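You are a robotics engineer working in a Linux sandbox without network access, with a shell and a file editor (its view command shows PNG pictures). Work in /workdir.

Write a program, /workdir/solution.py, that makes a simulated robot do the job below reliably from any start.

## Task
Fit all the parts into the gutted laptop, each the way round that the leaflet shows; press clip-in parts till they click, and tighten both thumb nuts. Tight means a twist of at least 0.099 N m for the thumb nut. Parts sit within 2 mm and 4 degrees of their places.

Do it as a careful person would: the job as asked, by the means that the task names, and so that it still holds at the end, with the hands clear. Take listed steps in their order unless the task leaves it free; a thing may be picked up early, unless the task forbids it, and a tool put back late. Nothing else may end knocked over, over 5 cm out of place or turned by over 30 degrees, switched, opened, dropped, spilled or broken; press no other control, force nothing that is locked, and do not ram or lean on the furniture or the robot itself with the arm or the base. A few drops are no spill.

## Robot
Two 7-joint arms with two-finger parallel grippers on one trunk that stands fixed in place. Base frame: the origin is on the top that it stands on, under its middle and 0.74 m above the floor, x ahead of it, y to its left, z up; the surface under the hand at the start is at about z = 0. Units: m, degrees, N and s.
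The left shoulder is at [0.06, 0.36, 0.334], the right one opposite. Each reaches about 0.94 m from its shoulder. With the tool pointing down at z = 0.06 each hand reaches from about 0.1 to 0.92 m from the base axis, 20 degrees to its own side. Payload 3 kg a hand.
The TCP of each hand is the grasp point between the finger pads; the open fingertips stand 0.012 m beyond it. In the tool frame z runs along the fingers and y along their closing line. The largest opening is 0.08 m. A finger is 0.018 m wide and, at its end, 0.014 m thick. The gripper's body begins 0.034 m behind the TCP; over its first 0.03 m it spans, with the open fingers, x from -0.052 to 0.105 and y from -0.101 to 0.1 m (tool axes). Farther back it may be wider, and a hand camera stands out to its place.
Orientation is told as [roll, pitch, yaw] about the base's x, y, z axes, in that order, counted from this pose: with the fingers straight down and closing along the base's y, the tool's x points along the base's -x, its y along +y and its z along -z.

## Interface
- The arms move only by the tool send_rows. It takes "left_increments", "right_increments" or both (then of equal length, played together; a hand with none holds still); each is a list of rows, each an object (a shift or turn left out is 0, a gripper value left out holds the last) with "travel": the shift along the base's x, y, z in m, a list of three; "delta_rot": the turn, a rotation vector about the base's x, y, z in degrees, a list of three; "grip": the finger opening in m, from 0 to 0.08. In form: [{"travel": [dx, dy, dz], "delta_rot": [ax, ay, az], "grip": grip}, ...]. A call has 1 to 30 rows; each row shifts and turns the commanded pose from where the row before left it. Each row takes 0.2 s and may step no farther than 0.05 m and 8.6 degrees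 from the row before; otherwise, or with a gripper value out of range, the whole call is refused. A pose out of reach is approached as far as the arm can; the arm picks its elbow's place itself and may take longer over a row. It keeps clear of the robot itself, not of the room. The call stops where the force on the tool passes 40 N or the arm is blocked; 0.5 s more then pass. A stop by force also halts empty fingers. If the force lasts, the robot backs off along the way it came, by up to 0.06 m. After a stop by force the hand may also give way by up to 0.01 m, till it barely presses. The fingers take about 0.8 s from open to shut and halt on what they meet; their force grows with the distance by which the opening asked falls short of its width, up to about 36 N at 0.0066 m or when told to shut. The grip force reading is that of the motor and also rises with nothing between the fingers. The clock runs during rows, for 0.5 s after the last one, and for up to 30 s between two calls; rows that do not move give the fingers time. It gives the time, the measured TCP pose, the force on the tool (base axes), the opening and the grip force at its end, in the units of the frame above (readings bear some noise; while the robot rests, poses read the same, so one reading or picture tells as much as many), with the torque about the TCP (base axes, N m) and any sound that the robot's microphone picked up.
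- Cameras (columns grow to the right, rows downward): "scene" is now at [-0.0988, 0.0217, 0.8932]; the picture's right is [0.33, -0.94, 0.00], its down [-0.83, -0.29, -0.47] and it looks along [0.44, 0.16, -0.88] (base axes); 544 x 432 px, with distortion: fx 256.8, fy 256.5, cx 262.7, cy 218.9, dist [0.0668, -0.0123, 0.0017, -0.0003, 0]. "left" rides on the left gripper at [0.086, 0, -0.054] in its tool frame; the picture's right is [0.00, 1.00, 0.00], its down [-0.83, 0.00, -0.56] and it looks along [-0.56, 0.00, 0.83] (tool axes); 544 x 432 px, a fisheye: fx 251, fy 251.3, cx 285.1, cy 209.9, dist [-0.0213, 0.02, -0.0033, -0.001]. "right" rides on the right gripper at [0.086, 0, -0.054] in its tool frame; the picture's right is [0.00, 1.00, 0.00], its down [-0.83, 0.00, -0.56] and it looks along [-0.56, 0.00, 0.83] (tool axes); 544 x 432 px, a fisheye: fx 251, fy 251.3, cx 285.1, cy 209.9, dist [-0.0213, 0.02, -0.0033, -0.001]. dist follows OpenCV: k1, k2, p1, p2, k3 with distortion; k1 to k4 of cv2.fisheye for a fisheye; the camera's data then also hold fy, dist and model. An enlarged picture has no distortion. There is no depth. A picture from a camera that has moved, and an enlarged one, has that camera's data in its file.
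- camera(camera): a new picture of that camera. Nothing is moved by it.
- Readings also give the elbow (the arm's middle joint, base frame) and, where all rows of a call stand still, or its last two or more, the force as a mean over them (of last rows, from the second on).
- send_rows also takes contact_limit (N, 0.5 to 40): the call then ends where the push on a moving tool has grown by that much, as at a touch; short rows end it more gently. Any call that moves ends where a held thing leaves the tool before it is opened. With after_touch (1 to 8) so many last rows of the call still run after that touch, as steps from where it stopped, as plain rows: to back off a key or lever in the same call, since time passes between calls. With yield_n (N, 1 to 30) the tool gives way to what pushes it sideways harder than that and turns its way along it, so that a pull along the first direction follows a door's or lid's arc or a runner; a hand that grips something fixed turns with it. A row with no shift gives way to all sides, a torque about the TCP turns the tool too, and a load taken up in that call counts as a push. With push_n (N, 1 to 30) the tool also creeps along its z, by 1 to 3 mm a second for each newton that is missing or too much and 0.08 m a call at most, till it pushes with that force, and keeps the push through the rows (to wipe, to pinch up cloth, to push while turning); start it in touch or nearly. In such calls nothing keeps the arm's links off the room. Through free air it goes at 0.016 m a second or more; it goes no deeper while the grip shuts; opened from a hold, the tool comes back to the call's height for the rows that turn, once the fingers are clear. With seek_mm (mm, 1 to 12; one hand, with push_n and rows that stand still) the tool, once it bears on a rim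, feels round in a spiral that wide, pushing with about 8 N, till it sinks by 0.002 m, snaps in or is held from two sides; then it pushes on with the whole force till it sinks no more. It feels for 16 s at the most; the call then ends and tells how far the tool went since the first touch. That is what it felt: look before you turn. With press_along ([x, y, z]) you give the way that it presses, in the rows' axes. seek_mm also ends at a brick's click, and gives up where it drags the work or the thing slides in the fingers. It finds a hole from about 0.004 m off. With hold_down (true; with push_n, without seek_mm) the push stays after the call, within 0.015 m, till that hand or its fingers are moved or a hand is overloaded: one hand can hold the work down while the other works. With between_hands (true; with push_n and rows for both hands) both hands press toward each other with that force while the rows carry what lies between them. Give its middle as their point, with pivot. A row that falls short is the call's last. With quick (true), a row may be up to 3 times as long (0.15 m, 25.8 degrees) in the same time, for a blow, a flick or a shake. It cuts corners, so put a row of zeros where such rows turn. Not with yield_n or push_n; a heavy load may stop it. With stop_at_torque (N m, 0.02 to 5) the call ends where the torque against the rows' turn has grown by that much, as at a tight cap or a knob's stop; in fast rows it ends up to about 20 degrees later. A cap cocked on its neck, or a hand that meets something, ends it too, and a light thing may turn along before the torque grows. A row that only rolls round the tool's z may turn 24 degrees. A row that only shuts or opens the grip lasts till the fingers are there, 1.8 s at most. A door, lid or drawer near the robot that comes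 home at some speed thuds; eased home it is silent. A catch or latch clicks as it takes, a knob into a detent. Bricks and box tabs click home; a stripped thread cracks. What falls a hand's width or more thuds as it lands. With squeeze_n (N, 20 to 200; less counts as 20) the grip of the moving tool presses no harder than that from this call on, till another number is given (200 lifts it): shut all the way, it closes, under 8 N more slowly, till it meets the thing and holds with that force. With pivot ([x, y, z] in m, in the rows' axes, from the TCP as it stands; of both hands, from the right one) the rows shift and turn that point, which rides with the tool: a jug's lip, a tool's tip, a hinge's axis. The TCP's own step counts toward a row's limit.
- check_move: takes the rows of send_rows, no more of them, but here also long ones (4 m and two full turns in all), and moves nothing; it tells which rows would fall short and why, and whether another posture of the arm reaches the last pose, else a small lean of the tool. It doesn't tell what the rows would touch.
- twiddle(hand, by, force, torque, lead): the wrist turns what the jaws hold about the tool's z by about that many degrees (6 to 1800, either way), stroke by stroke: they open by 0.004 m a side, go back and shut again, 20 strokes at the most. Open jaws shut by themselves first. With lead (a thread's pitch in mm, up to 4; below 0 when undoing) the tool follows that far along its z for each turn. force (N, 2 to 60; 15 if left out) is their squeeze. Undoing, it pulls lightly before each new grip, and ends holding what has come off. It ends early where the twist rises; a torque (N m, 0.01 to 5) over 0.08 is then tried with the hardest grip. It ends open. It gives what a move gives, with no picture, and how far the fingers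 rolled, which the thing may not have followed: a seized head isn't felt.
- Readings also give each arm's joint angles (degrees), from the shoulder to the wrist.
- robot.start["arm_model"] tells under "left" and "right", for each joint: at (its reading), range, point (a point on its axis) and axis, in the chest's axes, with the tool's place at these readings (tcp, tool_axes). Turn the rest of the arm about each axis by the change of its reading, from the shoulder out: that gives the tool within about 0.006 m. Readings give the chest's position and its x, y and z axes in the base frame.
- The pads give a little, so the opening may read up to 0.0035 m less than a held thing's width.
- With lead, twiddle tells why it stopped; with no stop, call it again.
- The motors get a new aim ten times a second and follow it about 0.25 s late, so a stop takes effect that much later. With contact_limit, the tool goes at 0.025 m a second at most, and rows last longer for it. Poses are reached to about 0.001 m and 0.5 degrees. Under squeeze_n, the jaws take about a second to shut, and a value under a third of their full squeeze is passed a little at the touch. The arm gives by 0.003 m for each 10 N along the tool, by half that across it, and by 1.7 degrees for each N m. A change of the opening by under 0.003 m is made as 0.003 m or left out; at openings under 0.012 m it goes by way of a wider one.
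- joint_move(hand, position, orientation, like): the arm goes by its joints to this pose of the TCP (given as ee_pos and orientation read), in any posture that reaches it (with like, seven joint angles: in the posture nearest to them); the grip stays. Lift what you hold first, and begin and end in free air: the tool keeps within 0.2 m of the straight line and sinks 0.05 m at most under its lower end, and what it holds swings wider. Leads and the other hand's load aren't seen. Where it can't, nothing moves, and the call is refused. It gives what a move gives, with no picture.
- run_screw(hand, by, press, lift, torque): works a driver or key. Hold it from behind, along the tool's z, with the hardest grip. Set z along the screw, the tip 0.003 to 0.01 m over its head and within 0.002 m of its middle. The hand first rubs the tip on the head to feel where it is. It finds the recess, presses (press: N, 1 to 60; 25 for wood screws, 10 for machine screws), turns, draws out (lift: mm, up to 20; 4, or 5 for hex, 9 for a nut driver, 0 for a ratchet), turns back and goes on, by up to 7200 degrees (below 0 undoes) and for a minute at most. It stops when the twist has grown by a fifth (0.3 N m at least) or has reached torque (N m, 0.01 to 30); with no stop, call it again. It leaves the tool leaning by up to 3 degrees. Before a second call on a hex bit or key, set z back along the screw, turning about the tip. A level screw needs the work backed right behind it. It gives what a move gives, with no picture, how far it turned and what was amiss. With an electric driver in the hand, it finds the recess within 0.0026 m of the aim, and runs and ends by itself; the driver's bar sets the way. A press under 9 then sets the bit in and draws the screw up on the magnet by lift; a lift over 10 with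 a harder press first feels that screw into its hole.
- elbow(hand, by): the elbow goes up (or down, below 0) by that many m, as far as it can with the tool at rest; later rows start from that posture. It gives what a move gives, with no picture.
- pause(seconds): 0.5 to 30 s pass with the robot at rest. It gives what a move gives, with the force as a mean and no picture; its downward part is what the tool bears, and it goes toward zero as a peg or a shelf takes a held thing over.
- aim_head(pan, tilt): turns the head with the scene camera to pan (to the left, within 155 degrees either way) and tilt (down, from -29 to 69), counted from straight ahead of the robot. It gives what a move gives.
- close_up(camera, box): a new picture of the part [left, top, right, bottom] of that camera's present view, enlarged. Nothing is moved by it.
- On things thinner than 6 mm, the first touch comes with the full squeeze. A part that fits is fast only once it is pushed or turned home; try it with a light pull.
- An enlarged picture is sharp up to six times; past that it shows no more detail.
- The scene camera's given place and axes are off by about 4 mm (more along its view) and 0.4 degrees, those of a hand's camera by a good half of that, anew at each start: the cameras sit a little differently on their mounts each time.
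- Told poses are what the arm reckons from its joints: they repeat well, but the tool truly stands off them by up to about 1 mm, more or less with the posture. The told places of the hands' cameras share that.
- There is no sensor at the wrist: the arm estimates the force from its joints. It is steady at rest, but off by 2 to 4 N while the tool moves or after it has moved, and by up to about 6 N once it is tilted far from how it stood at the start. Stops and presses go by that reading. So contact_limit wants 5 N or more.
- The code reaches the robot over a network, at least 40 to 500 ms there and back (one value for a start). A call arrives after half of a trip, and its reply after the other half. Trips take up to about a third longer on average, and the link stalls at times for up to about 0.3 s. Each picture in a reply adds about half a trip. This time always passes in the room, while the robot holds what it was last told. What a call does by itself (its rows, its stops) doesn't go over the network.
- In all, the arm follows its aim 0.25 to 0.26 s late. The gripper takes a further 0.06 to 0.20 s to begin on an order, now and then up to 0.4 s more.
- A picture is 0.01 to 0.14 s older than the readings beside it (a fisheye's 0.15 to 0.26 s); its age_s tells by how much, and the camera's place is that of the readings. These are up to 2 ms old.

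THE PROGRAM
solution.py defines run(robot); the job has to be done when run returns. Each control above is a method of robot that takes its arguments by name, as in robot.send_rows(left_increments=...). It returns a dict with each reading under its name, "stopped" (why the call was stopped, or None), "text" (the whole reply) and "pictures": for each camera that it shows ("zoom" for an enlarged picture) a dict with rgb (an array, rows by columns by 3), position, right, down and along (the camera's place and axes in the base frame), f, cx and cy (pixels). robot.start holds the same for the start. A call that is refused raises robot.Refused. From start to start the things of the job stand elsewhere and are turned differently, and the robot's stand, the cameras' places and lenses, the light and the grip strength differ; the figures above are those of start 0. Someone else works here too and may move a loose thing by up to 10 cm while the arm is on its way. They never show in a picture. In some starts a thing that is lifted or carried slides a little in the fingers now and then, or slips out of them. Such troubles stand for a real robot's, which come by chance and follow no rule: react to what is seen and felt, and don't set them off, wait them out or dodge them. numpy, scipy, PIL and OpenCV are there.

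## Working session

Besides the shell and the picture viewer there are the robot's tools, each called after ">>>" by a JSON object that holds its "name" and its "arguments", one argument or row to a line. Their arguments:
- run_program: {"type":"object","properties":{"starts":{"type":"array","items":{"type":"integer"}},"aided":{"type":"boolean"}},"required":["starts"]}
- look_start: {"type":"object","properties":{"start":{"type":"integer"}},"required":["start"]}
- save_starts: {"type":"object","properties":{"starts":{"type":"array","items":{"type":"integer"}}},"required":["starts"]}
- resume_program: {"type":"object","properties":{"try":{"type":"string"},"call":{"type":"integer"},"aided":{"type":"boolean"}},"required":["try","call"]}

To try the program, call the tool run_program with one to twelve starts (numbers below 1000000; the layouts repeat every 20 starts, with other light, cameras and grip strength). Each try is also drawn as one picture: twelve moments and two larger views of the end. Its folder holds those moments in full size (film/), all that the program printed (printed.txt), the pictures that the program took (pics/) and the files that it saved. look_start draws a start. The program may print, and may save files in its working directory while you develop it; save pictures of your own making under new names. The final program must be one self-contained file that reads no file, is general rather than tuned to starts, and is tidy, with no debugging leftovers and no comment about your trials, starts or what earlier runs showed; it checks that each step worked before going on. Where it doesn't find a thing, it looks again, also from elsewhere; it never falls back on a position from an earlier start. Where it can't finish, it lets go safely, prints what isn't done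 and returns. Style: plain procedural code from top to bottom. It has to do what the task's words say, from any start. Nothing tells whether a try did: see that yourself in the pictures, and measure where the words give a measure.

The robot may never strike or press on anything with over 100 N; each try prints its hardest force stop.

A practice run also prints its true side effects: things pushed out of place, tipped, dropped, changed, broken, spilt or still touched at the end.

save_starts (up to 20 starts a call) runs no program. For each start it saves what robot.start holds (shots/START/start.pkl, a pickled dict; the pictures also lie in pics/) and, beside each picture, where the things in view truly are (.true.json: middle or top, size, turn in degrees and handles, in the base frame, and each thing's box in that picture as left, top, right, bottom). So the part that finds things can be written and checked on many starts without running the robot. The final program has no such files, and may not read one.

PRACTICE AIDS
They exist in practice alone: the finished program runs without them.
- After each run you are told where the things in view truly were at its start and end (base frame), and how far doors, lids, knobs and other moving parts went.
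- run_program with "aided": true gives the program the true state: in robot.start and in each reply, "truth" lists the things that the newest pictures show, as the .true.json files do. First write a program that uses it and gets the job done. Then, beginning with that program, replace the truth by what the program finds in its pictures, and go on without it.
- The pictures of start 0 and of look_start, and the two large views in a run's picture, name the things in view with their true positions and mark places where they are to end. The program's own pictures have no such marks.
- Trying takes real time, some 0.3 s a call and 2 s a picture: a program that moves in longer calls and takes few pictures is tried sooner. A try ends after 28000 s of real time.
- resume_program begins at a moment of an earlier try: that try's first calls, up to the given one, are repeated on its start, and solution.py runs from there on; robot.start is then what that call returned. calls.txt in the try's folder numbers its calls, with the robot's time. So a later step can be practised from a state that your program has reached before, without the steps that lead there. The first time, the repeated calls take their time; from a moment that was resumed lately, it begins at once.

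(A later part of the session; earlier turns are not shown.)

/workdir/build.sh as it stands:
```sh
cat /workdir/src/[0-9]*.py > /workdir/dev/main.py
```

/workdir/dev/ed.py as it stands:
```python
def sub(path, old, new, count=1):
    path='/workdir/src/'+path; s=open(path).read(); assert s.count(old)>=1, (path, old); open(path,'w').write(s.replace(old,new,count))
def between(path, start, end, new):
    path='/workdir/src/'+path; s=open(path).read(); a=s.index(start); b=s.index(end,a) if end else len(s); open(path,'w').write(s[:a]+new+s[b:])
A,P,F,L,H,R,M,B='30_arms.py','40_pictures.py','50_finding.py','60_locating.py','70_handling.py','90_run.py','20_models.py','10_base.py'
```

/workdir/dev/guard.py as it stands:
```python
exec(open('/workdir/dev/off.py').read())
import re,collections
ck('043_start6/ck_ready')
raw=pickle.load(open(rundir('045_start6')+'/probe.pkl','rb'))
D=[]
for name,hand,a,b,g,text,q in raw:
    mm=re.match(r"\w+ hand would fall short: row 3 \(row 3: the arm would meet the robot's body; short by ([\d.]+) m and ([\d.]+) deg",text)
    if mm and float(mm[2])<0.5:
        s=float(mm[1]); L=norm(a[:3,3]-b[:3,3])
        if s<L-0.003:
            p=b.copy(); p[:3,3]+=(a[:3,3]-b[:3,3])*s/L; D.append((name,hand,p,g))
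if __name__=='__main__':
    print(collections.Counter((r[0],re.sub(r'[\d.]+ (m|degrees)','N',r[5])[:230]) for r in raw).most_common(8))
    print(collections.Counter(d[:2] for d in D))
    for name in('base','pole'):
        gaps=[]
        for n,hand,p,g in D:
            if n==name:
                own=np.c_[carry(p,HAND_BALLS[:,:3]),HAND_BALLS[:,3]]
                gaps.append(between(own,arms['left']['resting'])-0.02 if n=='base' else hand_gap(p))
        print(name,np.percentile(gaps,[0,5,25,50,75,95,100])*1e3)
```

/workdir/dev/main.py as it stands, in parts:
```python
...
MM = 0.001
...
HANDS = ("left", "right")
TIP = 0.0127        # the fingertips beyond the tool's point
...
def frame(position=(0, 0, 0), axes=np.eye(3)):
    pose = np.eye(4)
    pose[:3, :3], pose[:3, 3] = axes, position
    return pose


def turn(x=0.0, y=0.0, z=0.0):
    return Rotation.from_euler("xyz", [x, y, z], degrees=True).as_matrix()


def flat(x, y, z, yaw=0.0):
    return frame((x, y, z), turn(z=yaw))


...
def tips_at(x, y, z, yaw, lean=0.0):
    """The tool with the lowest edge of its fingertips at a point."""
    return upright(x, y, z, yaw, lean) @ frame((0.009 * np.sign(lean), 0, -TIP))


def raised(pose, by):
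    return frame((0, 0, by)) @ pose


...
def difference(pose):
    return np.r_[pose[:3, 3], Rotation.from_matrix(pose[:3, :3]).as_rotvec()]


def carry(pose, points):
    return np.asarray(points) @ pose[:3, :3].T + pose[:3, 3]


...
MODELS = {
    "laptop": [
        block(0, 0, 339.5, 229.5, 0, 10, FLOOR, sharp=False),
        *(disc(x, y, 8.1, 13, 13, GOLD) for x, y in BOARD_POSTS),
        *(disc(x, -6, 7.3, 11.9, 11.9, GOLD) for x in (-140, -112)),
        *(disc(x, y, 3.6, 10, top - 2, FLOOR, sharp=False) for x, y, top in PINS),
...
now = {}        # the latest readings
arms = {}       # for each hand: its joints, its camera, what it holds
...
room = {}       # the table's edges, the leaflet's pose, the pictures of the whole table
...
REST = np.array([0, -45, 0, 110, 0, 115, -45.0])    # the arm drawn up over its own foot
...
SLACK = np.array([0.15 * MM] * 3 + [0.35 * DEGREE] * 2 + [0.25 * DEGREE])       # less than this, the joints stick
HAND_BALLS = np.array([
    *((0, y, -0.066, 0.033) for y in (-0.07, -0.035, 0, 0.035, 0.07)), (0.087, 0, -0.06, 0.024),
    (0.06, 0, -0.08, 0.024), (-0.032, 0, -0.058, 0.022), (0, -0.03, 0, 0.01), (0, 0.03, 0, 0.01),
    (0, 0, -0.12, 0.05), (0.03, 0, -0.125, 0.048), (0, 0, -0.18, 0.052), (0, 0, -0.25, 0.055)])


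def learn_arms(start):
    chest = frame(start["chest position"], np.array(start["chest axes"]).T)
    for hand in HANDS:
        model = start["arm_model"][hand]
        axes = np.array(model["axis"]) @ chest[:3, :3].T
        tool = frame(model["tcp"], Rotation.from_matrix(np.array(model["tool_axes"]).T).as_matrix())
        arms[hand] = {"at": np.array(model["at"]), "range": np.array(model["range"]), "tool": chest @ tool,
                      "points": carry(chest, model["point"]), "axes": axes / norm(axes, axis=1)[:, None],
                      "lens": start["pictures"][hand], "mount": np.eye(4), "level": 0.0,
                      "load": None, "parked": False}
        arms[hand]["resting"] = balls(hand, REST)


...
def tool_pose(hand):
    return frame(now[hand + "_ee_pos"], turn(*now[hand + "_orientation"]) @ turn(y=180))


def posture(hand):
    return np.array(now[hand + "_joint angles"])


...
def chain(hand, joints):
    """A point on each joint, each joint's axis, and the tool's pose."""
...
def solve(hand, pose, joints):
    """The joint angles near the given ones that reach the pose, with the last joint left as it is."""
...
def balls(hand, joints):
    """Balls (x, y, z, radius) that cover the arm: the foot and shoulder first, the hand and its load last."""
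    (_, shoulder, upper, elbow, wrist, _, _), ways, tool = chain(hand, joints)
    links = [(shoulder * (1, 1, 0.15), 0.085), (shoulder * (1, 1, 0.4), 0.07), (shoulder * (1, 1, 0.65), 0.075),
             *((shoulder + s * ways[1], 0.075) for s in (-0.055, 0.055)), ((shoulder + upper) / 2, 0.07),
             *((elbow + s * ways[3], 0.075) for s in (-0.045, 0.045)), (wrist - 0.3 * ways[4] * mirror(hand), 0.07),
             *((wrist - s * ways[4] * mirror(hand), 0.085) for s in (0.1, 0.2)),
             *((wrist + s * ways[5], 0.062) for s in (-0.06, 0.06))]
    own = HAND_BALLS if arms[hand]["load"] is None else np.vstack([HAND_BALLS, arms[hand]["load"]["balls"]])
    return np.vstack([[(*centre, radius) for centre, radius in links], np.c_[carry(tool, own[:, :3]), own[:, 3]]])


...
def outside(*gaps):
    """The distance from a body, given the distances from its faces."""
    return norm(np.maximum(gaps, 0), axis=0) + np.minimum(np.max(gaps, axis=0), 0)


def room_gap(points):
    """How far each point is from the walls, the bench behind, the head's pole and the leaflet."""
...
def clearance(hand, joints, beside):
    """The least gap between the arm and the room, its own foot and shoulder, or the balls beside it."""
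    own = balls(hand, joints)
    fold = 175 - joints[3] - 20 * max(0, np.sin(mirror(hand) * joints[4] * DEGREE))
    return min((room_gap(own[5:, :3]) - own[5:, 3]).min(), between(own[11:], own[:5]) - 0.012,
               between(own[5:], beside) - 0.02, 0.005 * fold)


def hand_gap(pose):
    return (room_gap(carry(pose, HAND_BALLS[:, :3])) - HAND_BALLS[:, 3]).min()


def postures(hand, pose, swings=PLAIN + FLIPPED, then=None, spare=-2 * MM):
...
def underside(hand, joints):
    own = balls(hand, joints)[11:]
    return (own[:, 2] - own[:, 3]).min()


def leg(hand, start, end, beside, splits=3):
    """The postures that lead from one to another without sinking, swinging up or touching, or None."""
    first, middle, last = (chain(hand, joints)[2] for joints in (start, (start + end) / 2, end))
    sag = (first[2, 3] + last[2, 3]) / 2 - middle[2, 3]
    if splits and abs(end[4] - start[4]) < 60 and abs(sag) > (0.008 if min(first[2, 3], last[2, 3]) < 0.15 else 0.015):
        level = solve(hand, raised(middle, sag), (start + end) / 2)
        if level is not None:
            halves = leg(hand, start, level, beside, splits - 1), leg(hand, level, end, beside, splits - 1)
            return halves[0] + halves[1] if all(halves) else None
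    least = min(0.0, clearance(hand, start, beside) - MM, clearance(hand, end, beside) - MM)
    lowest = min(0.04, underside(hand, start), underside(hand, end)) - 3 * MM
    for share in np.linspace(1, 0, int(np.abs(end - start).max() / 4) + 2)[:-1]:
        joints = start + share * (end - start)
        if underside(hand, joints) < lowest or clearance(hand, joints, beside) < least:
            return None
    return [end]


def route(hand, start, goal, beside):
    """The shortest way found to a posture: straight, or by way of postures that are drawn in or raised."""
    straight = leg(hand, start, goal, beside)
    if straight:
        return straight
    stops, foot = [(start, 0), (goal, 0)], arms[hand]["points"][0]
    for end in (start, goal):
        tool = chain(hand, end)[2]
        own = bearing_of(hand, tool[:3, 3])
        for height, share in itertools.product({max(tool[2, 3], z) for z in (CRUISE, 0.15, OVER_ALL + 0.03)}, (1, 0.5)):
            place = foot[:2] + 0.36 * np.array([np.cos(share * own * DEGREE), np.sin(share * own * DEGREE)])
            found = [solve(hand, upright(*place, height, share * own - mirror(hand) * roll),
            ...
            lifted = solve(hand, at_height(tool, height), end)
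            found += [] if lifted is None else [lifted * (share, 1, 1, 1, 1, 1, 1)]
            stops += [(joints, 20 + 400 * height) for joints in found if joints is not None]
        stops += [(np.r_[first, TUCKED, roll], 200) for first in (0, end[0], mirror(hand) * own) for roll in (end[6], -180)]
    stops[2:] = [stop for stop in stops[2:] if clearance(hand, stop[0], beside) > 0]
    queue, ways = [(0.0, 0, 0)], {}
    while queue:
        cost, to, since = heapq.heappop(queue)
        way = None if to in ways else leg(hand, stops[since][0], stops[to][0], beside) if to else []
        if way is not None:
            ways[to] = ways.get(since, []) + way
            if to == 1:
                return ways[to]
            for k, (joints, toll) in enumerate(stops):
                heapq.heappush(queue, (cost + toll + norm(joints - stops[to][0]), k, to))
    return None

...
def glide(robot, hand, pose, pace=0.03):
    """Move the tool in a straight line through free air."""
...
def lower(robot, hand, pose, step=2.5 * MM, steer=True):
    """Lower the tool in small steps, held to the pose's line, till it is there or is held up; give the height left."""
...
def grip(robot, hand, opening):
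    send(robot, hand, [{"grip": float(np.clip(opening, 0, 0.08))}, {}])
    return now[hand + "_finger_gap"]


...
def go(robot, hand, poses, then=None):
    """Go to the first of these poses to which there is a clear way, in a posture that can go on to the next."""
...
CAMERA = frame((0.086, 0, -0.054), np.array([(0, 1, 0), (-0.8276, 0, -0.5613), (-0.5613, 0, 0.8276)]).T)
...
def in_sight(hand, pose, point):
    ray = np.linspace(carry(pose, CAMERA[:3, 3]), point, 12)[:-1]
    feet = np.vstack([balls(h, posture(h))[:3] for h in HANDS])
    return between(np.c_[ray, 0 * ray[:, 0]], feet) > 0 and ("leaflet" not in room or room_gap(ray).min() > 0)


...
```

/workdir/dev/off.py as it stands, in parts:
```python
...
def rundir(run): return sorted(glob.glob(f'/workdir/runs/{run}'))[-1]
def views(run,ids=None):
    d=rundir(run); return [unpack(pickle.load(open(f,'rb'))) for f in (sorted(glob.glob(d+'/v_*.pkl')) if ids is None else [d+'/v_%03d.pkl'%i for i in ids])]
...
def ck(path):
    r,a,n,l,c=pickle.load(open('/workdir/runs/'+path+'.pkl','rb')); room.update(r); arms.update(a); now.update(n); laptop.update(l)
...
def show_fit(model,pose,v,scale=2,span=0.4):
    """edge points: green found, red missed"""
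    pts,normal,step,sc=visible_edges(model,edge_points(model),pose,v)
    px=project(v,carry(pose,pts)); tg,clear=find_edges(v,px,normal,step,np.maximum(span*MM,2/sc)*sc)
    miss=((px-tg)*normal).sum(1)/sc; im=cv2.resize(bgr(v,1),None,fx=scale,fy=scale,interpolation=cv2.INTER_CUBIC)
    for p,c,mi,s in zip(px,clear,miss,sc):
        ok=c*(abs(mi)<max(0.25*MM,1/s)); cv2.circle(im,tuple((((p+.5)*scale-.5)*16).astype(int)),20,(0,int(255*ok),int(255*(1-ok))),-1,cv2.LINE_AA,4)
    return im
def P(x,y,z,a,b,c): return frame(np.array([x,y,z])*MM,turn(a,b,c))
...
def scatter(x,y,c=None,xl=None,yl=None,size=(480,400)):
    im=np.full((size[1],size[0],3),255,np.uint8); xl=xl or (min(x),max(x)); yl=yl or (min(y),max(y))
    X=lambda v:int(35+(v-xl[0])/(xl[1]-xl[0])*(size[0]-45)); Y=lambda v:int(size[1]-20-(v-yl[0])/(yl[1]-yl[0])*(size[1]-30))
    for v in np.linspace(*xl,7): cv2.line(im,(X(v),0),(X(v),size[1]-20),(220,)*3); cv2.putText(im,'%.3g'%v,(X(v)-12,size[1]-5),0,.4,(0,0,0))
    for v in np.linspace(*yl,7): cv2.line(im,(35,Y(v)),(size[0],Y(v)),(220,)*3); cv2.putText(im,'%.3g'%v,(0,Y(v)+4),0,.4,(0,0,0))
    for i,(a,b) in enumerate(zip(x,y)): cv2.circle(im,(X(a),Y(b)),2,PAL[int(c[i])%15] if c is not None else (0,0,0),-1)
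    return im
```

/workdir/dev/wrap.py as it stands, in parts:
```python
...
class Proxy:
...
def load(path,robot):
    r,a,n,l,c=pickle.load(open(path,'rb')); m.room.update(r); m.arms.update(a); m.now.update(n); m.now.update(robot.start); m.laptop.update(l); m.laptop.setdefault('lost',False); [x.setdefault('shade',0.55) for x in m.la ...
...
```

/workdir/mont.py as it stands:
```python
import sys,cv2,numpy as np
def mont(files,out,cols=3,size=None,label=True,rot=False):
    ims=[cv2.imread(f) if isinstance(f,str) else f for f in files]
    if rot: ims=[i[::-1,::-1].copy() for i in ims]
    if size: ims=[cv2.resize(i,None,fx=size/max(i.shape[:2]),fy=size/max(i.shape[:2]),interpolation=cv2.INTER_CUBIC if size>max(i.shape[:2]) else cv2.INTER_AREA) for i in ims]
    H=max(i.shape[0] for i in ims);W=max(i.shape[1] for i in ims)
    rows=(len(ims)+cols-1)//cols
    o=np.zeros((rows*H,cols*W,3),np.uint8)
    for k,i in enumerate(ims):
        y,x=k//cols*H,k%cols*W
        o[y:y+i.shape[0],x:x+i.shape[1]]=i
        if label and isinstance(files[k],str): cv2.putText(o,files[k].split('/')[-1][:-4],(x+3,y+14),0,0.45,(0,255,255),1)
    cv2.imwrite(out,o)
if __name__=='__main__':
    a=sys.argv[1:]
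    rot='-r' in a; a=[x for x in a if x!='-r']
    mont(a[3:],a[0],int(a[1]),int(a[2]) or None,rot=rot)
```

View /tmp/a.png

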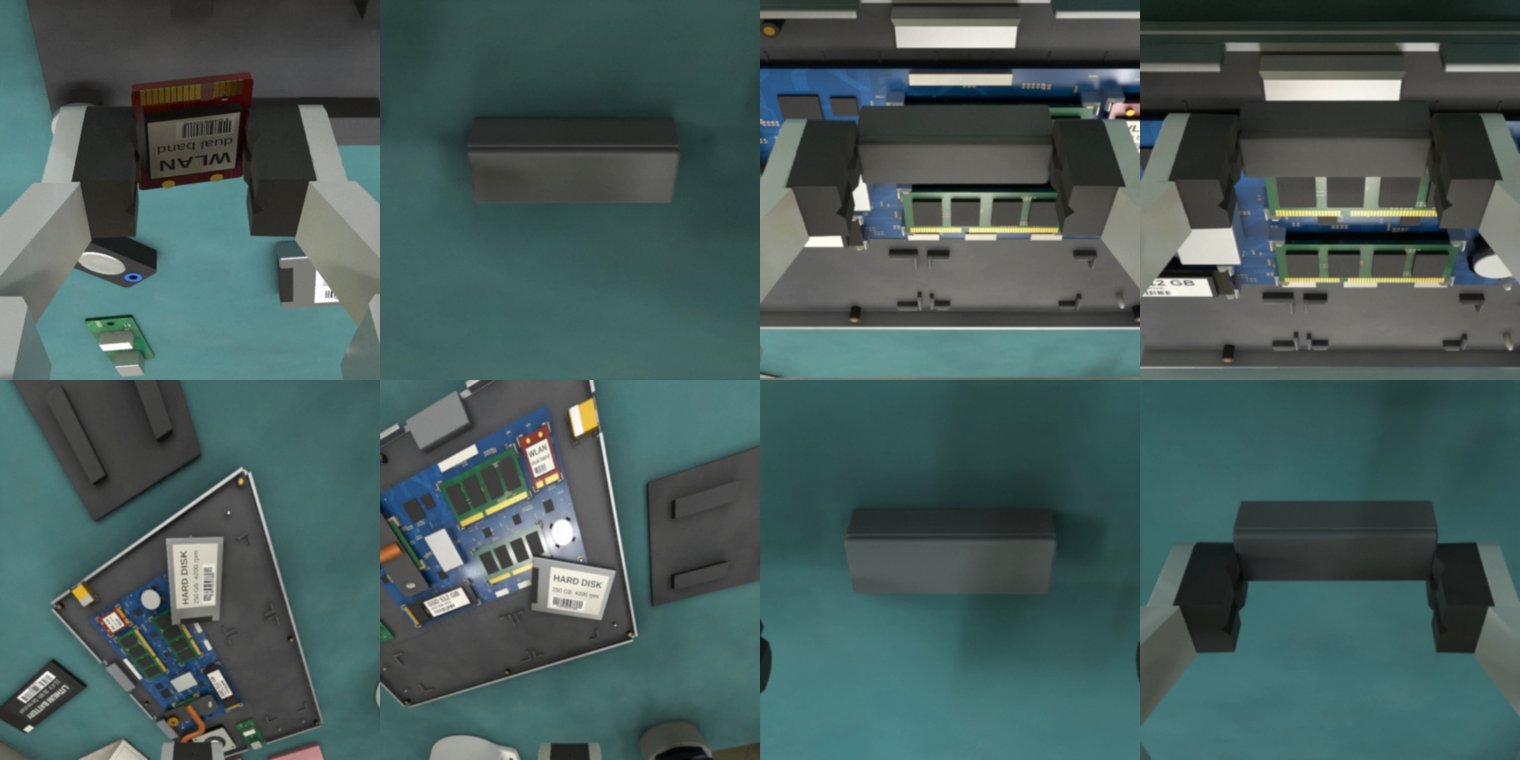

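```bash
cd /workdir; cat > dev/lg.py <<'EOF'
import re
def fits(run,who=None):
    out=[]; step=None
    for l in open(rundir(run)+'/log.txt'):
        w=l.split()
        if len(w)>3 and w[2]=='STEP': step=int(w[3])
        mm=re.match(r' *(\d+) +\d+ +fit (\w+) v (\d+) \(([^)]*)\) d \(([^)]*)\).*share ([\d.]+)',l)
        if mm and (who is None or mm[2]==who):
            p=P(*map(float,mm[4].replace('|','').split())); d=P(*map(float,mm[5].replace('|','').split()))
            out.append(dict(step=step,who=mm[2],v=int(mm[3]),pose=p,guess=p@inv(d),share=float(mm[6])))
    return out
EOF
python - <<'EOF'
exec(open('dev/off.py').read()); exec(open('dev/lg.py').read())
ims=[]
for run,ids in (('043_start6',[188,191,193,203]),('043_start4',[220])):
    F=fits(run,'check_load')
    for i in ids:
        f=[f for f in F if f['v']==i][0]; v=views(run,[i])[0]
        ims.append(show_fit(MODELS['hinge cover'],f['guess'],v,1.4)[130:470,30:730])
F=[f for f in fits('043_start4','pick') if f['v']==219][0]; ims.append(show_fit(MODELS['hinge cover'],F['pose'],views('043_start4',[219])[0],1.4)[160:500,30:730])
cv2.imwrite('/tmp/a.png',np.vstack([np.hstack(ims[i:i+2]) for i in (0,2,4)]))
EOF
```

```text
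(no output)
```

View /tmp/a.png

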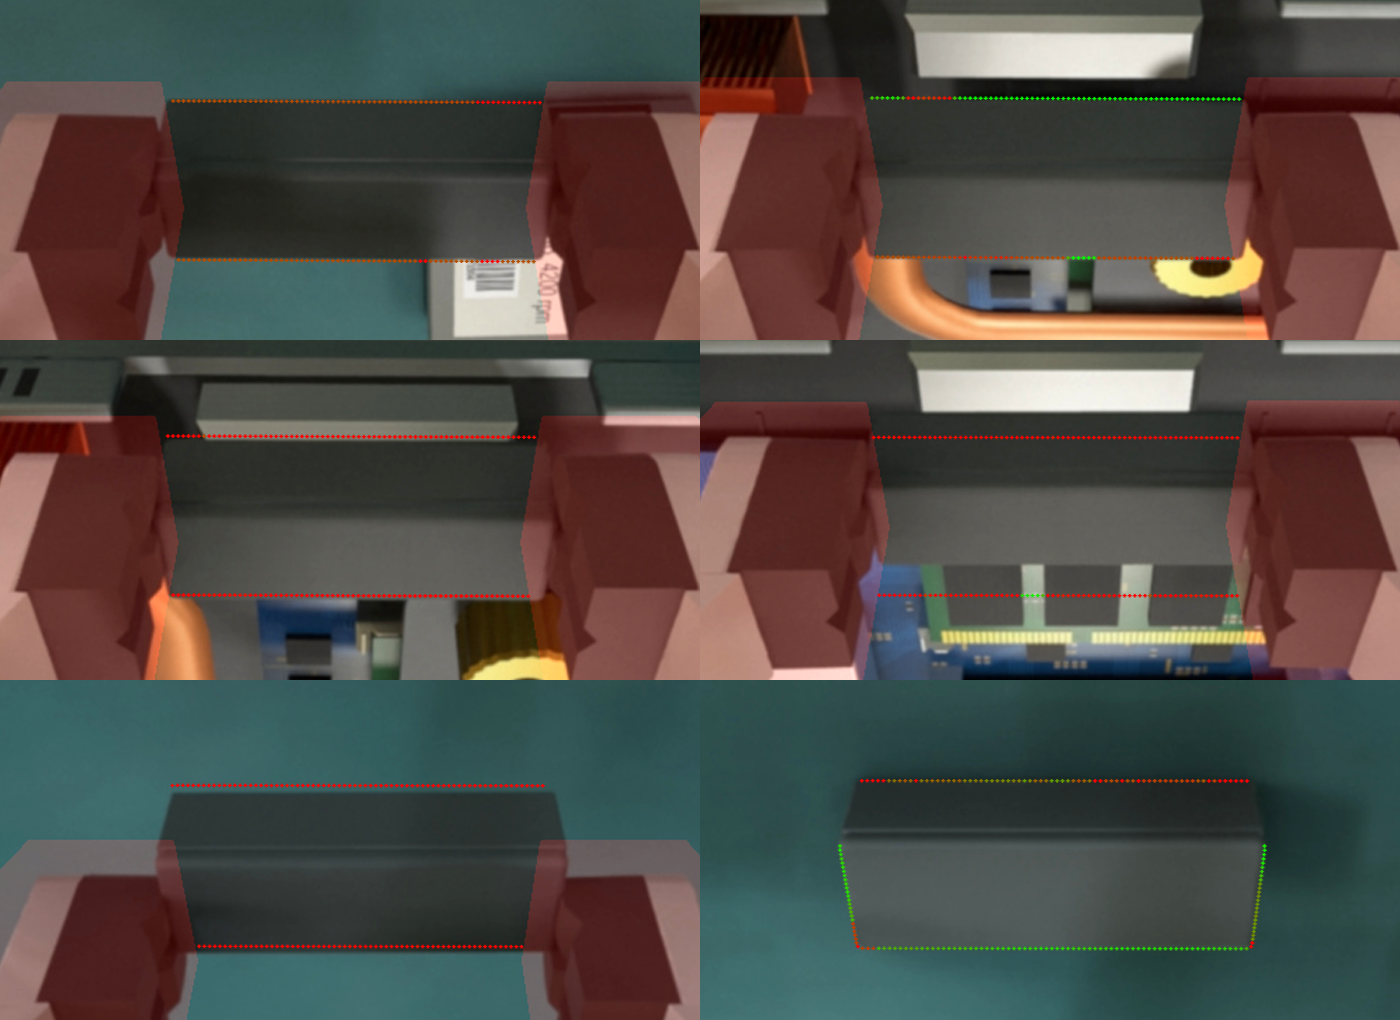

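```bash
cd /workdir; cat dev/study.py | head -40; cat dev/study2.py
```

```text
from off import *
def layout(k):
    r,a,n=pickle.load(open(rundir(f'01[678]_start{k}')+'/state.pkl','rb')); room.clear(); room.update(r); now.update(n)
    for h in HANDS: arms[h]=dict(a[h],load=None,parked=False,level=0,gain=np.ones(3,np.float32)); arms[h]['resting']=balls(h,m.REST); now[h+'_joint angles']=m.REST
    leaf,seen=pickle.load(open(f'/workdir/dev/seen{k}.pkl','rb')); room['leaflet']=leaf; room['failed']=[]
    laptop['pose']=levelled(seen['laptop'][0][1],0)
    return seen
def parts_of(k,seen):
    out={}; T=truth(k)
    for kind in GRIPS:
        ps_=[p for n,p in T if n==kind]
        for sc,p in seen[kind]:
            if len(ps_)<COUNT.get(kind,1) and sc>0.3 and all(apart(p,q)>0.02 for q in ps_): ps_.append(levelled(p,TRAY if kind in CARDS else 0))
        out[kind]=ps_
    return out
if __name__=='__main__':
  if len(sys.argv)>1: m.REST=np.array(eval(sys.argv[1]),float)
  for k in range(20):
    seen=layout(k); L=laptop['pose']; s=''
    if k==0: print(ps(chain('left',m.REST)[2]), np.round(balls('left',m.REST)[5:,:3].min(0),2),np.round(balls('left',m.REST)[5:,:3].max(0),2))
    for n,(kind,*_) in enumerate(STEPS):
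        S=seatings(kind,seat_of(n)); out=''
        for h in HANDS:
            c=min([c for c,hh,g in S if hh==h]+[np.inf])
            out+=h[0].upper() if c<2 else h[0] if np.isfinite(c) else '-'
        s+=' '+out
    print('%2d'%k,'(%.2f %.2f %3.0f)'%(L[0,3],L[1,3],heading(L)),'walls %.2f %.2f %.2f'%(room['right'],room['left'],room['back']),s)
from study import *
def show(g): return ps(g['tool'])
def routed(h,tool,hover):
    return any(route(h,m.REST,q,arms[other(h)]["resting"]) for q in postures(h,hover,then=tool))
    return any(route(h,q) for q in postures(h,hover,then=tool))
for k in eval(sys.argv[1]):
    seen=layout(k); P=parts_of(k,seen)
    for n,(kind,*_) in enumerate(STEPS):
        if n and STEPS[n-1][0]==kind: part=P[kind][1:2]
        else: part=P[kind][:1]
        if not part: print(k,kind,'NOT SEEN'); continue
        part=part[0]; t=time.time()
        S=seatings(kind,seat_of(n))
        if not S: print(k,kind,'NO SEATING'); continue
        c,h,p,g=best_plan(kind,variants(kind,part),S); txt=''
        if np.isfinite(c):
            tool=p@g['tool']; st=laptop['pose']@seat_of(n)@g['tool']
            if not routed(h,tool,backed(tool,CRUISE)): txt+=' NO ROUTE to pick'
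            if not routed(h,st,at_height(st,CRUISE)): txt+=' NO ROUTE to seat'
        if c>6 or txt:
            txt='%d %s (%.3f %.3f %.0f) seat %.1f direct %.1f %s'%(k,kind,part[0,3],part[1,3],heading(part),S[0][0],c,h)+txt
            if c>S[0][0]+6:
                R=sorted(((g['cost'],h,g) for g in rough_grips(kind) for h in HANDS),key=lambda o:o[0])
                c,h,p,g=best_plan(kind,[part],R)
                if np.isfinite(c): tool=p@g['tool']; txt+=' | fetch %.1f %s %s %s'%(c,h,show(g),'' if routed(h,tool,backed(tool,CRUISE)) else 'NO ROUTE')
                else: txt+=' | NO FETCH'
            print(txt,'%.0fs'%(time.time()-t),flush=True)
```

```bash
cd /workdir; cat > dev/guard4.py <<'EOF'
__name__='x'
exec(open('/workdir/dev/guard.py').read())
def cyl(P_,R,H,mg): return outside(np.hypot(P_[...,0],P_[...,1])-R,P_[...,2]-H)-mg
T=np.array([frame((-.06,-.36,0))@p for n,h,p,g in D if n=='base']); G=np.array([g for n,h,p,g in D if n=='base'])
# hand as boxes: corner points only (convex obstacle -> sample surfaces)
def box(x0,x1,y,z0,z1,n=(3,9,3)): return np.array(list(itertools.product(np.linspace(x0,x1,n[0]),np.linspace(-y,y,n[1]),np.linspace(z0,z1,n[2]))))
def model(x):
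    return np.array([(0,s*x[0],x[1],x[2]) for s in(-1,-.5,0,.5,1)]+[(x[3],s*x[4],x[5],x[6]) for s in(-1,1)]+[(x[7],s*x[8],x[9],x[10]) for s in (-1,1)]+[(0,0,-.12,x[11]),(0,0,-.18,x[12]),(0.03,0,-.125,x[13])])
def res(x,full=0):
    B=model(x[3:]); P_=np.einsum('nij,kj->nki',T[:,:3,:3],B[:,:3])+T[:,None,:3,3]
    d=cyl(P_,*x[:3])-B[:,3]
    F=np.array([[(0,s*(g/2+.007),0) for s in(-1,1)] for g in G]); Pf=np.einsum('nij,nkj->nki',T[:,:3,:3],F)+T[:,None,:3,3]
    d=np.c_[d,cyl(Pf,*x[:3])-0.01]
    return (d,np.concatenate([P_,Pf],1)) if full else np.r_[d.min(1),0.1*(x-x0)]
x0=np.array([.0375,.115,.0687, .07,-.066,.033, .087,.005,-.06,.024, -.032,0.005,-.058,.022, .05,.052,.048])
x=least_squares(res,x0,loss='cauchy',f_scale=0.002).x
print((x*1e3).round(1)); d,P_=res(x,1); k=d.argmin(1); y=d.min(1)*1e3; Q=P_[np.arange(len(k)),k]; print(np.percentile(y,[0,5,25,50,75,95,100]).round(1))
lean=np.degrees(np.arcsin(T[:,2,0])); rad=Q[:,:2]/norm(Q[:,:2],axis=1)[:,None]; hy=np.degrees(np.arctan2((T[:,:2,1]*rad).sum(1),(T[:,:2,0]*rad).sum(1)/np.cos(lean*DEGREE)))
yl=(-15,15)
cv2.imwrite('/tmp/a.png',np.vstack([np.hstack([scatter(np.degrees(np.arctan2(Q[:,1],Q[:,0])),y,k,(-120,60),yl),scatter(Q[:,2]*1e3,y,k,(0,210),yl),scatter(hy,y,k,(-180,180),yl)])]))
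EOF
python dev/guard4.py
```

```text
[ 34.9 128.8  64.8  73.5 -58.6  35.8  96.2  -2.8 -67.5  19.7 -30.5  11.4 -49.7  27.8  56.   52.3  46.4]
[-9.9 -4.2 -1.3  0.1  1.6 14.4 65.5]
```

View /tmp/a.png

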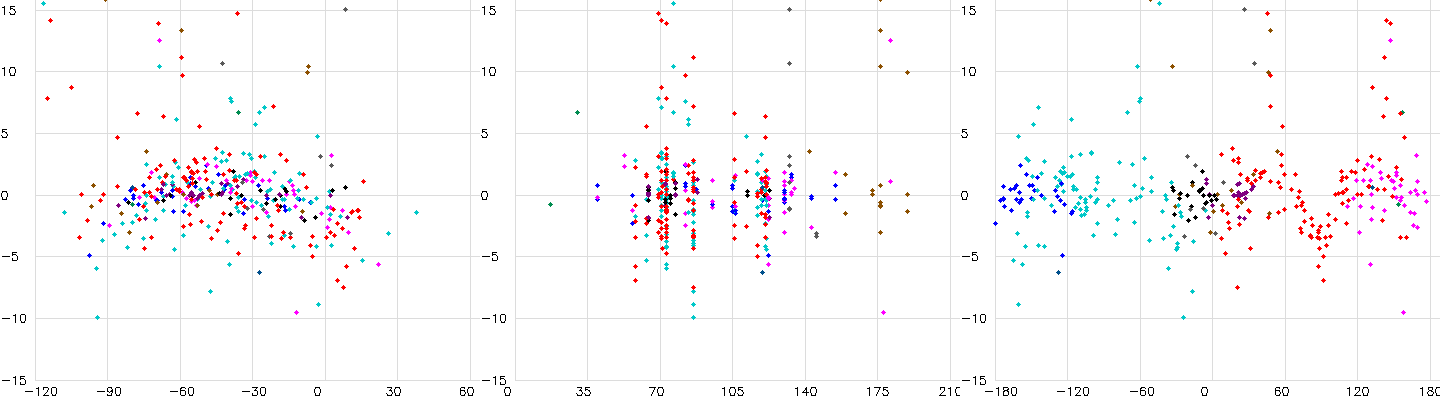

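```bash
cd /workdir; python - <<'EOF'
exec(open('/workdir/dev/ed.py').read())
sub(A,'''    links = [(shoulder * (1, 1, 0.15), 0.085), (shoulder * (1, 1, 0.4), 0.07), (shoulder * (1, 1, 0.65), 0.075),
''','''    links = [*((shoulder * (1, 1, s), 0.088) for s in (0.17, 0.34)), (shoulder * (1, 1, 0.65), 0.075),
''')
sub(A,'''between(own[11:], own[:5]) - 0.012,
               between(own[5:], beside) - 0.02, 0.005 * fold)''','''between(own[11:], own[:2]) - 0.02,
               between(own[11:], own[2:5]) - 0.012, between(own[5:], beside) - 0.02, 0.005 * fold)''')
sub(A,'''def hand_gap(pose):
    return (room_gap(carry(pose, HAND_BALLS[:, :3])) - HAND_BALLS[:, 3]).min()
''','''def hand_gap(pose):
    own, feet = np.c_[carry(pose, HAND_BALLS[:, :3]), HAND_BALLS[:, 3]], np.vstack([arms[h]["resting"][:2] for h in HANDS])
    return min((room_gap(own[:, :3]) - own[:, 3]).min(), between(own, feet) - 0.02)
''')
between(A,'def leg(','def route(','''def leg(hand, start, end, beside, least, splits=3):
    """The postures that lead from one to another without sinking, swinging up or leaving less room, or None."""
    first, middle, last = (chain(hand, joints)[2] for joints in (start, (start + end) / 2, end))
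    sag = (first[2, 3] + last[2, 3]) / 2 - middle[2, 3]
    if splits and abs(end[4] - start[4]) < 60 and abs(sag) > (0.008 if min(first[2, 3], last[2, 3]) < 0.15 else 0.015):
        level = solve(hand, raised(middle, sag), (start + end) / 2)
        if level is not None:
            half = leg(hand, start, level, beside, least, splits - 1)
            rest = half and leg(hand, level, end, beside, least, splits - 1)
            return rest and half + rest
    lowest = min(0.04, underside(hand, start), underside(hand, end)) - 3 * MM
    for share in np.linspace(1, 0, int(np.abs(end - start).max() / 4) + 2)[:-1]:
        joints = start + share * (end - start)
        if underside(hand, joints) < lowest or clearance(hand, joints, beside) < least:
            return None
    return [end]


''')
sub(A,'''    straight = leg(hand, start, goal, beside)
''','''    least = min(0.0, clearance(hand, start, beside) - MM, clearance(hand, goal, beside) - MM)
    straight = leg(hand, start, goal, beside, least)
''')
sub(A,'leg(hand, stops[since][0], stops[to][0], beside)','leg(hand, stops[since][0], stops[to][0], beside, least)')
EOF
sh build.sh; python - <<'EOF'
exec(open('dev/off.py').read())
ck('043_start6/ck_ready')
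for h in HANDS: arms[h]['resting']=balls(h,REST)
for p in ((53.1,-217.3,44.1,-121.7,-15),(130.5,243.2,31.7,-93.8,46.1),(223.8,456.8,68.9,95.3,-.7),(262.2,337.4,66.6,89.1,-13.4),(267.8,332.7,69,87.3,-12.6)):
    t=frame(np.array(p[:3])*MM,turn(0,p[4],p[3])@turn(y=180)); print(p,hand_gap(t)*1e3)
EOF
export OMP_NUM_THREADS=1 OPENBLAS_NUM_THREADS=1; cd dev; (python study2.py 'range(0,20,2)' > /tmp/s0.txt &  python study2.py 'range(1,20,2)' > /tmp/s1.txt; wait); cat /tmp/s0.txt /tmp/s1.txt | sort -n -s -k1,1 | cut -c1-170
```

```text
(53.1, -217.3, 44.1, -121.7, -15) -5.487447257808791
(130.5, 243.2, 31.7, -93.8, 46.1) -7.246159854005517
(223.8, 456.8, 68.9, 95.3, -0.7) -9.251641201202432
(262.2, 337.4, 66.6, 89.1, -13.4) -2.9441049011374556
(267.8, 332.7, 69, 87.3, -12.6) 2.8172812611830973
1 charging jack (0.065 0.028 -139) seat 0.0 direct inf None | fetch 13.6 right (-21.84 -22.12 16.76 | 180.00 24.00 165.00)  1s
2 cooling fan NOT SEEN
2 thumb nut (0.132 0.273 -169) seat 0.3 direct inf None | fetch 13.4 right (5.76 28.95 16.76 | 180.00 24.00 135.00)  2s
2 speaker (0.658 -0.126 117) seat 5.9 direct 6.1 right 0s
3 hinge cover (0.084 -0.047 -115) seat 0.2 direct inf None | fetch 5.4 left (5.90 10.23 16.76 | 180.00 24.00 60.00)  1s
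3 battery (0.575 0.282 -26) seat 6.4 direct 9.4 left 0s
3 speaker (0.672 0.173 44) seat 6.3 direct inf None | fetch 2.9 left (-0.00 0.00 14.20 | 180.00 0.00 120.00)  0s
4 charging jack (0.651 -0.182 57) seat 0.0 direct inf None | fetch 0.4 right (0.00 0.00 14.20 | 180.00 0.00 90.00)  0s
4 battery (0.547 0.113 -1) seat 0.1 direct inf None | fetch 4.9 left (-66.59 0.00 16.10 | 180.00 15.00 180.00)  0s
5 thumb nut (0.103 0.054 43) seat 0.2 direct 6.5 left | fetch 2.9 right (0.94 -0.00 16.76 | 180.00 24.00 -0.00)  1s
6 thumb nut (0.051 -0.222 71) seat 0.2 direct inf None | fetch 8.0 right (10.69 -0.00 16.10 | 180.00 15.00 -0.00)  1s
6 hinge cover (0.116 -0.062 -41) seat 0.3 direct inf None | fetch 1.6 left (12.95 -0.00 14.20 | 180.00 0.00 -0.00)  0s
6 charging jack (0.643 -0.085 -124) seat 0.0 direct inf None | fetch 1.2 left (0.00 -0.00 14.20 | 180.00 0.00 -75.00)  1s
7 thumb nut (0.128 0.215 -151) seat 0.4 direct 6.8 left | fetch 1.7 right (-0.00 -1.41 16.10 | 180.00 15.00 90.00)  1s
7 hard disk (0.622 0.084 -111) seat 6.3 direct 7.6 right 0s
7 speaker (0.095 0.031 -57) seat 0.1 direct inf None | fetch 3.6 right (0.00 15.49 16.76 | 180.00 24.00 90.00)  0s
8 thumb nut (0.051 -0.222 -74) seat 0.2 direct inf None | fetch 9.0 right (-12.48 -7.21 16.80 | 180.00 -46.00 30.00)  4s
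8 speaker (0.474 -0.062 118) seat 6.8 direct 7.2 left 0s
9 thumb nut (0.083 0.496 141) seat 0.1 direct inf None | fetch 7.9 left (-0.00 -18.98 16.80 | 180.00 -46.00 90.00)  2s
9 hard disk (0.507 0.180 72) seat 9.4 direct 9.7 left 0s
9 battery (0.613 0.471 -15) seat 3.1 direct inf None | fetch 8.3 left (34.00 -8.20 14.20 | 180.00 0.00 180.00)  0s
9 speaker (0.367 -0.024 92) seat 5.9 direct 6.4 right 0s
10 wifi card (0.207 -0.334 -88) seat 0.3 direct 6.7 left | fetch 3.5 left (0.00 6.14 13.40 | 180.00 15.00 90.00)  0s
10 thumb nut (0.098 0.027 -100) seat 0.3 direct inf None | fetch 4.1 left (0.00 6.99 16.76 | 180.00 24.00 90.00)  0s
10 hinge cover (0.074 -0.219 -47) seat 0.3 direct inf None | fetch 3.4 left (-1.87 6.96 16.10 | 180.00 15.00 105.00)  0s
10 hinge cover (0.015 -0.093 -140) seat 0.3 direct 8.4 right | fetch 5.4 left (-1.22 4.57 17.05 | 180.00 -38.00 -75.00)  5s
11 port board (0.096 0.172 -97) seat 3.0 direct inf None | fetch 2.6 right (10.50 3.09 17.10 | 180.00 15.00 90.00)  1s
11 hinge cover (0.622 0.086 177) seat 0.1 direct inf None | fetch 0.2 left (0.00 -0.00 14.20 | 180.00 0.00 -0.00)  0s
12 main board (0.367 0.551 -81) seat 0.0 direct 7.2 left | fetch 0.5 left (-19.00 -0.00 16.70 | 180.00 0.00 -0.00)  0s
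12 thumb nut NOT SEEN
12 charging jack (0.178 -0.274 -15) seat 0.0 direct inf None | fetch 3.4 left (0.00 6.39 16.76 | 180.00 24.00 90.00)  0s
13 main board (0.124 0.599 142) seat 0.1 direct 6.0 left 0s
13 hinge cover (0.131 -0.061 -23) seat 0.3 direct inf None | fetch 0.7 left (0.00 -0.00 14.20 | 180.00 0.00 -0.00)  0s
13 charging jack (-0.034 0.077 153) seat 0.0 direct inf None | fetch 7.2 right (8.72 -8.72 17.05 | 180.00 -38.00 135.00)  5s
13 battery (0.522 0.191 106) seat 4.1 direct inf None | fetch 0.0 right (-0.00 0.00 14.20 | 180.00 0.00 180.00)  1s
13 speaker (0.450 0.033 -60) seat 8.8 direct 9.2 left 0s
14 thumb nut (0.136 0.252 -100) seat 0.2 direct inf None | fetch 4.6 right (2.05 7.63 16.76 | 180.00 24.00 75.00)  1s
14 hinge cover (0.080 -0.087 -159) seat 0.1 direct inf None | fetch 3.0 right (0.00 0.00 14.20 | 180.00 0.00 90.00)  1s
14 charging jack (0.691 0.170 -122) seat 0.0 direct inf None | fetch 4.3 left (1.92 -7.18 16.76 | 180.00 24.00 -75.00)  0s
14 battery (0.584 0.162 -177) seat 7.2 direct 7.6 right 0s
15 ram module (0.144 -0.044 -92) seat 0.1 direct 6.4 left | fetch 0.7 left (0.00 0.00 11.50 | 180.00 0.00 90.00)  0s
15 thumb nut (0.006 0.173 -70) seat 0.2 direct 7.5 left | fetch 4.7 left (-0.00 -4.73 17.05 | 180.00 -38.00 90.00)  36s
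15 charging jack (-0.062 0.090 42) seat 0.0 direct inf None | fetch 4.7 right (-0.00 -0.72 17.05 | -180.00 -38.00 -90.00)  22s
15 speaker (0.463 -0.188 -49) seat 6.8 direct 7.0 right 1s
16 main board (0.137 0.577 76) seat 0.1 direct 6.3 left | fetch 3.3 left (-19.00 -0.00 16.70 | 180.00 0.00 -0.00)  0s
16 battery (0.519 0.203 -1) seat 10.2 direct inf None | fetch 2.6 left (-32.59 0.00 16.10 | 180.00 15.00 180.00)  0s
16 speaker (0.357 -0.143 106) seat 6.8 direct 7.2 left 0s
17 port board (0.052 0.166 -114) seat 1.5 direct inf None | fetch 3.4 right (10.50 0.94 17.76 | 180.00 24.00 90.00)  1s
17 hard disk NO SEATING
17 speaker (0.138 0.267 4) seat 0.1 direct inf None | fetch 5.6 right (-0.00 -30.04 16.76 | 180.00 24.00 -90.00)  1s
18 battery (0.527 0.175 -149) seat 6.6 direct 6.8 right 0s
18 speaker (0.566 0.005 147) seat 8.8 direct 9.1 left 1s
19 battery (0.520 0.193 -91) seat 7.2 direct 7.3 right 0s
```

```bash
cd /workdir; cat > solution.py <<'EOF'
import sys,re; sys.path.insert(0,'/workdir/dev')
from wrap import *
from main import *
def row(a,b,g): return {"travel":(b[:3,3]-a[:3,3]).tolist(),"delta_rot":np.degrees(difference(b@inv(a))[3:]).tolist(),"grip":g}
def run(robot):
    robot=Proxy(robot); load('/workdir/runs/043_start6/ck_ready.pkl',robot)
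    h='right'; xy=(0.48,-0.42)
    for lean,yaw in ((0,90),(24,90),(30,90),(35,90),(40,90),(46,90),(-40,90),(-46,90),(-52,90),(-58,90),(-65,90)):
        try: go(robot,h,[tips_at(*xy,0.06,yaw,lean)])
        except Trouble as e: print(lean,e); continue
        grip(robot,h,0.02)
        glide(robot,h,tips_at(*xy,0.035,yaw,lean))
        left=lower(robot,h,tips_at(*xy,-0.005,yaw,lean),steer=False)
        print(lean,'tips stop at',round(left*1e3-5,1),'tcp',now[h+'_ee_pos'][2],'camera z',round(carry(tool_pose(h),CAMERA[:3,3])[2],3),now[h+'_wrist_torque'])
        glide(robot,h,tips_at(*xy,0.06,yaw,lean))
EOF
```

```text
(no output)
```

>>> {"name": "resume_program", "arguments": {
  "try": "043_start6",
  "call": 106
}}

```text
start 6: the program crashed; ended at 456 s after 182 calls; force stops 1, the hardest at 40 N; side effects: none; picture: runs/047_start6/film.png
truly, at the start (base frame, m): gutted laptop middle [0.331, 0.196, 0.009], turned -90.0 degrees; main board middle [0.375, 0.692, 0.015], turned 93.0 degrees; heat sink middle [0.413, 0.459, 0.009], turned -99.0 degrees; cooling fan middle [0.4, 0.6, 0.005], turned -94.0 degrees; port board middle [0.532, -0.238, 0.005], turned -174.0 degrees; laptop speaker middle [0.42, -0.231, 0.005], turned -46.0 degrees; laptop speaker middle [0.646, -0.005, 0.005], turned 156.0 degrees; processor middle [0.266, -0.12, 0.015], turned -94.0 degrees; ram module middle [0.266, -0.046, 0.016], turned -94.0 degrees; ram module middle [0.327, -0.05, 0.016], turned -94.0 degrees; solid state stick middle [0.323, -0.148, 0.016], turned -94.0 degrees; wifi card middle [0.262, -0.18, 0.016], turned -94.0 degrees; coin cell middle [0.314, -0.22, 0.016], turned -94.0 degrees; thumb nut middle [0.574, 0.012, 0.005],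 turned -36.0 degrees; thumb nut middle [0.051, -0.222, 0.005], turned 71.0 degrees; charging jack middle [0.643, -0.085, 0.006], turned -124.0 degrees
truly, at the end (base frame, m): gutted laptop middle [0.331, 0.196, 0.009], turned -90.0 degrees; main board middle [0.375, 0.692, 0.015], turned 93.0 degrees; heat sink middle [0.413, 0.459, 0.009], turned -99.0 degrees; cooling fan middle [0.4, 0.6, 0.005], turned -94.0 degrees; port board middle [0.532, -0.238, 0.005], turned -174.0 degrees; laptop speaker middle [0.42, -0.231, 0.005], turned -46.0 degrees; laptop speaker middle [0.646, -0.005, 0.005], turned 156.0 degrees; processor middle [0.266, -0.12, 0.015], turned -94.0 degrees; ram module middle [0.266, -0.046, 0.016], turned -94.0 degrees; ram module middle [0.327, -0.05, 0.016], turned -94.0 degrees; solid state stick middle [0.323, -0.148, 0.016], turned -94.0 degrees; wifi card middle [0.262, -0.18, 0.016], turned -94.0 degrees; coin cell middle [0.314, -0.22, 0.016], turned -94.0 degrees; thumb nut middle [0.574, 0.012, 0.005], turned -36.0 degrees; thumb nut middle [0.051, -0.222, 0.005], turned 71.0 degrees; charging jack middle [0.643, -0.085, 0.006], turned -124.0 degrees
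0 tips stop at -0.6 tcp 0.0122 camera z 0.066 [0.07, 0.12, 0.04]
24 tips stop at -0.5 tcp 0.0158 camera z 0.1 [-0.12, -0.02, 0.11]
30 tips stop at -0.5 tcp 0.0159 camera z 0.106 [-0.2, 0.1, -0.1]
35 tips stop at -0.7 tcp 0.016 camera z 0.109 [-0.18, 0.03, -0.02]
40 tips stop at -0.4 tcp 0.0158 camera z 0.112 [-0.29, -0.02, 0.03]
46 tips stop at -0.5 tcp 0.0156 camera z 0.115 [-0.3, 0.02, -0.07]
-40 tips stop at 5.7 tcp 0.0227 camera z 0.01 [-0.39, 0.07, -0.02]
-46 tips stop at 17.8 tcp 0.0335 camera z 0.01 [-0.43, -0.05, -0.01]
-52 tips stop at 27.7 tcp 0.0437 camera z 0.011 [-0.59, -0.08, -0.13]
Traceback (most recent call last):
  File "solution.py", line 12, in run
    glide(robot,h,tips_at(*xy,0.035,yaw,lean))
    ~~~~~^^^^^^^^^^^^^^^^^^^^^^^^^^^^^^^^^^^^^
  File "/workdir/dev/main.py", line 495, in glide
    raise Trouble(f"the {hand} hand was stopped: {now['stopped']}")
main.Trouble: the right hand was stopped: stopped in row 2 (right hand): the force on the tool passed its limit at 40 N (the readings are from after the stop); the commanded pose is now the measured one
```

```bash
cd /workdir; python - <<'EOF'
exec(open('/workdir/dev/ed.py').read())
between(A,'HAND_BALLS = ','def learn_arms','''HAND_BALLS = np.array([
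    *((0, y, -0.061, 0.032) for y in (-0.072, -0.036, 0, 0.036, 0.072)), (0.093, 0, -0.066, 0.019),
    (0.06, 0, -0.08, 0.024), (-0.031, 0, -0.052, 0.026), (0, -0.03, 0, 0.01), (0, 0.03, 0, 0.01),
    (0, 0, -0.12, 0.051), (0.03, 0, -0.125, 0.046), (0, 0, -0.18, 0.05), (0, 0, -0.25, 0.055)])


''')
sub(A,'((shoulder * (1, 1, s), 0.088) for s in (0.17, 0.34))','((shoulder * (1, 1, s), 0.0855) for s in (0.12, 0.23, 0.35))')
sub(A,'''    own = balls(hand, joints)
    fold''','''    own = balls(hand, joints)
    fold''')
sub(A,'''    return min((room_gap(own[5:, :3]) - own[5:, 3]).min(), between(own[11:], own[:2]) - 0.02,
               between(own[11:], own[2:5]) - 0.012, between(own[5:], beside) - 0.02, 0.005 * fold)''',
'''    return min((room_gap(own[6:, :3]) - own[6:, 3]).min(), between(own[12:], own[:3]) - 0.02,
               between(own[12:], own[3:6]) - 0.012, between(own[6:], beside) - 0.02, 0.005 * fold)''')
sub(A,'''def hand_gap(pose):
    own, feet = np.c_[carry(pose, HAND_BALLS[:, :3]), HAND_BALLS[:, 3]], np.vstack([arms[h]["resting"][:2] for h in HANDS])
    return min((room_gap(own[:, :3]) - own[:, 3]).min(), between(own, feet) - 0.02)
''','''def hand_gap(pose, opening=0.04):
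    """The least gap between the hand and the room or the space that the robot keeps clear about the arms' feet."""
    fingers = [(x, side * (opening / 2 + y), TIP - 0.004, 0.004) for x in (-0.005, 0.005) for y in (0.004, 0.01)
               for side in (1, -1)]
    own, feet = np.vstack([HAND_BALLS, fingers]), np.vstack([arms[hand]["resting"][:3] for hand in HANDS])
    own[:, :3] = carry(pose, own[:, :3])
    return min((room_gap(own[:, :3]) - own[:, 3]).min(), between(own, feet) - 0.02)
''')
sub(A,'own = balls(hand, joints)[11:]','own = balls(hand, joints)[12:]')
sub(P,'balls(h, posture(h))[:3]','balls(h, posture(h))[:4]')
EOF
sh build.sh; python - <<'EOF'
__name__='x'
exec(open('/workdir/dev/guard.py').read())
for h in HANDS: arms[h]['resting']=balls(h,REST)
room['back']=9; room.pop('leaflet'); room['leaflet']=flat(5,5,0)
g=np.array([hand_gap(p,g) for n,h,p,g in D if n=='base'])*1e3; lean=np.array([np.degrees(np.arcsin(p[2,0])) for n,h,p,g in D if n=='base'])
print(np.percentile(g,[0,5,25,50,75,90,95,100]).round(1))
for l in (0,15,-15,28,-24,38,46): print(l,np.percentile(g[abs(lean-l)<1],[5,25,50,75,90]).round(1))
for p in ((53.1,-217.3,44.1,-121.7,-15),(130.5,243.2,31.7,-93.8,46.1),(223.8,456.8,68.9,95.3,-.7),(262.2,337.4,66.6,89.1,-13.4),(267.8,332.7,69,87.3,-12.6)):
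    t=frame(np.array(p[:3])*MM,turn(0,p[4],p[3])@turn(y=180)); print(p,hand_gap(t)*1e3)
g=np.array([hand_gap(p,g) for n,h,p,g in D if n=='pole'])*1e3; print(np.percentile(g,[0,5,25,50,75,90,95,100]).round(1))
EOF
```

```text
[-14.9  -6.   -2.6  -0.7   1.3   4.8  12.1  64.7]
0 [-5.6 -2.6 -0.6  0.4  1.4]
15 [-4.  -2.  -0.2  1.8  9.2]
-15 [-5.1 -3.2 -1.2  0.8  2.4]
28 [-6.4 -2.7 -0.6  5.6 13.6]
-24 [-4.2 -1.8 -0.5  2.   3.8]
38 [-10.2  -4.5  -1.5   1.8   5.9]
46 [-6.8 -2.7 -1.   1.7  5.1]
(53.1, -217.3, 44.1, -121.7, -15) -2.8284180484305055
(130.5, 243.2, 31.7, -93.8, 46.1) 1.4032115505032035
(223.8, 456.8, 68.9, 95.3, -0.7) -8.360660303841662
(262.2, 337.4, 66.6, 89.1, -13.4) -2.448835460630596
(267.8, 332.7, 69, 87.3, -12.6) 3.2306314562740335
[-60.1 -38.1 -24.7 -17.3 -10.1   0.4  10.7  52.1]
```

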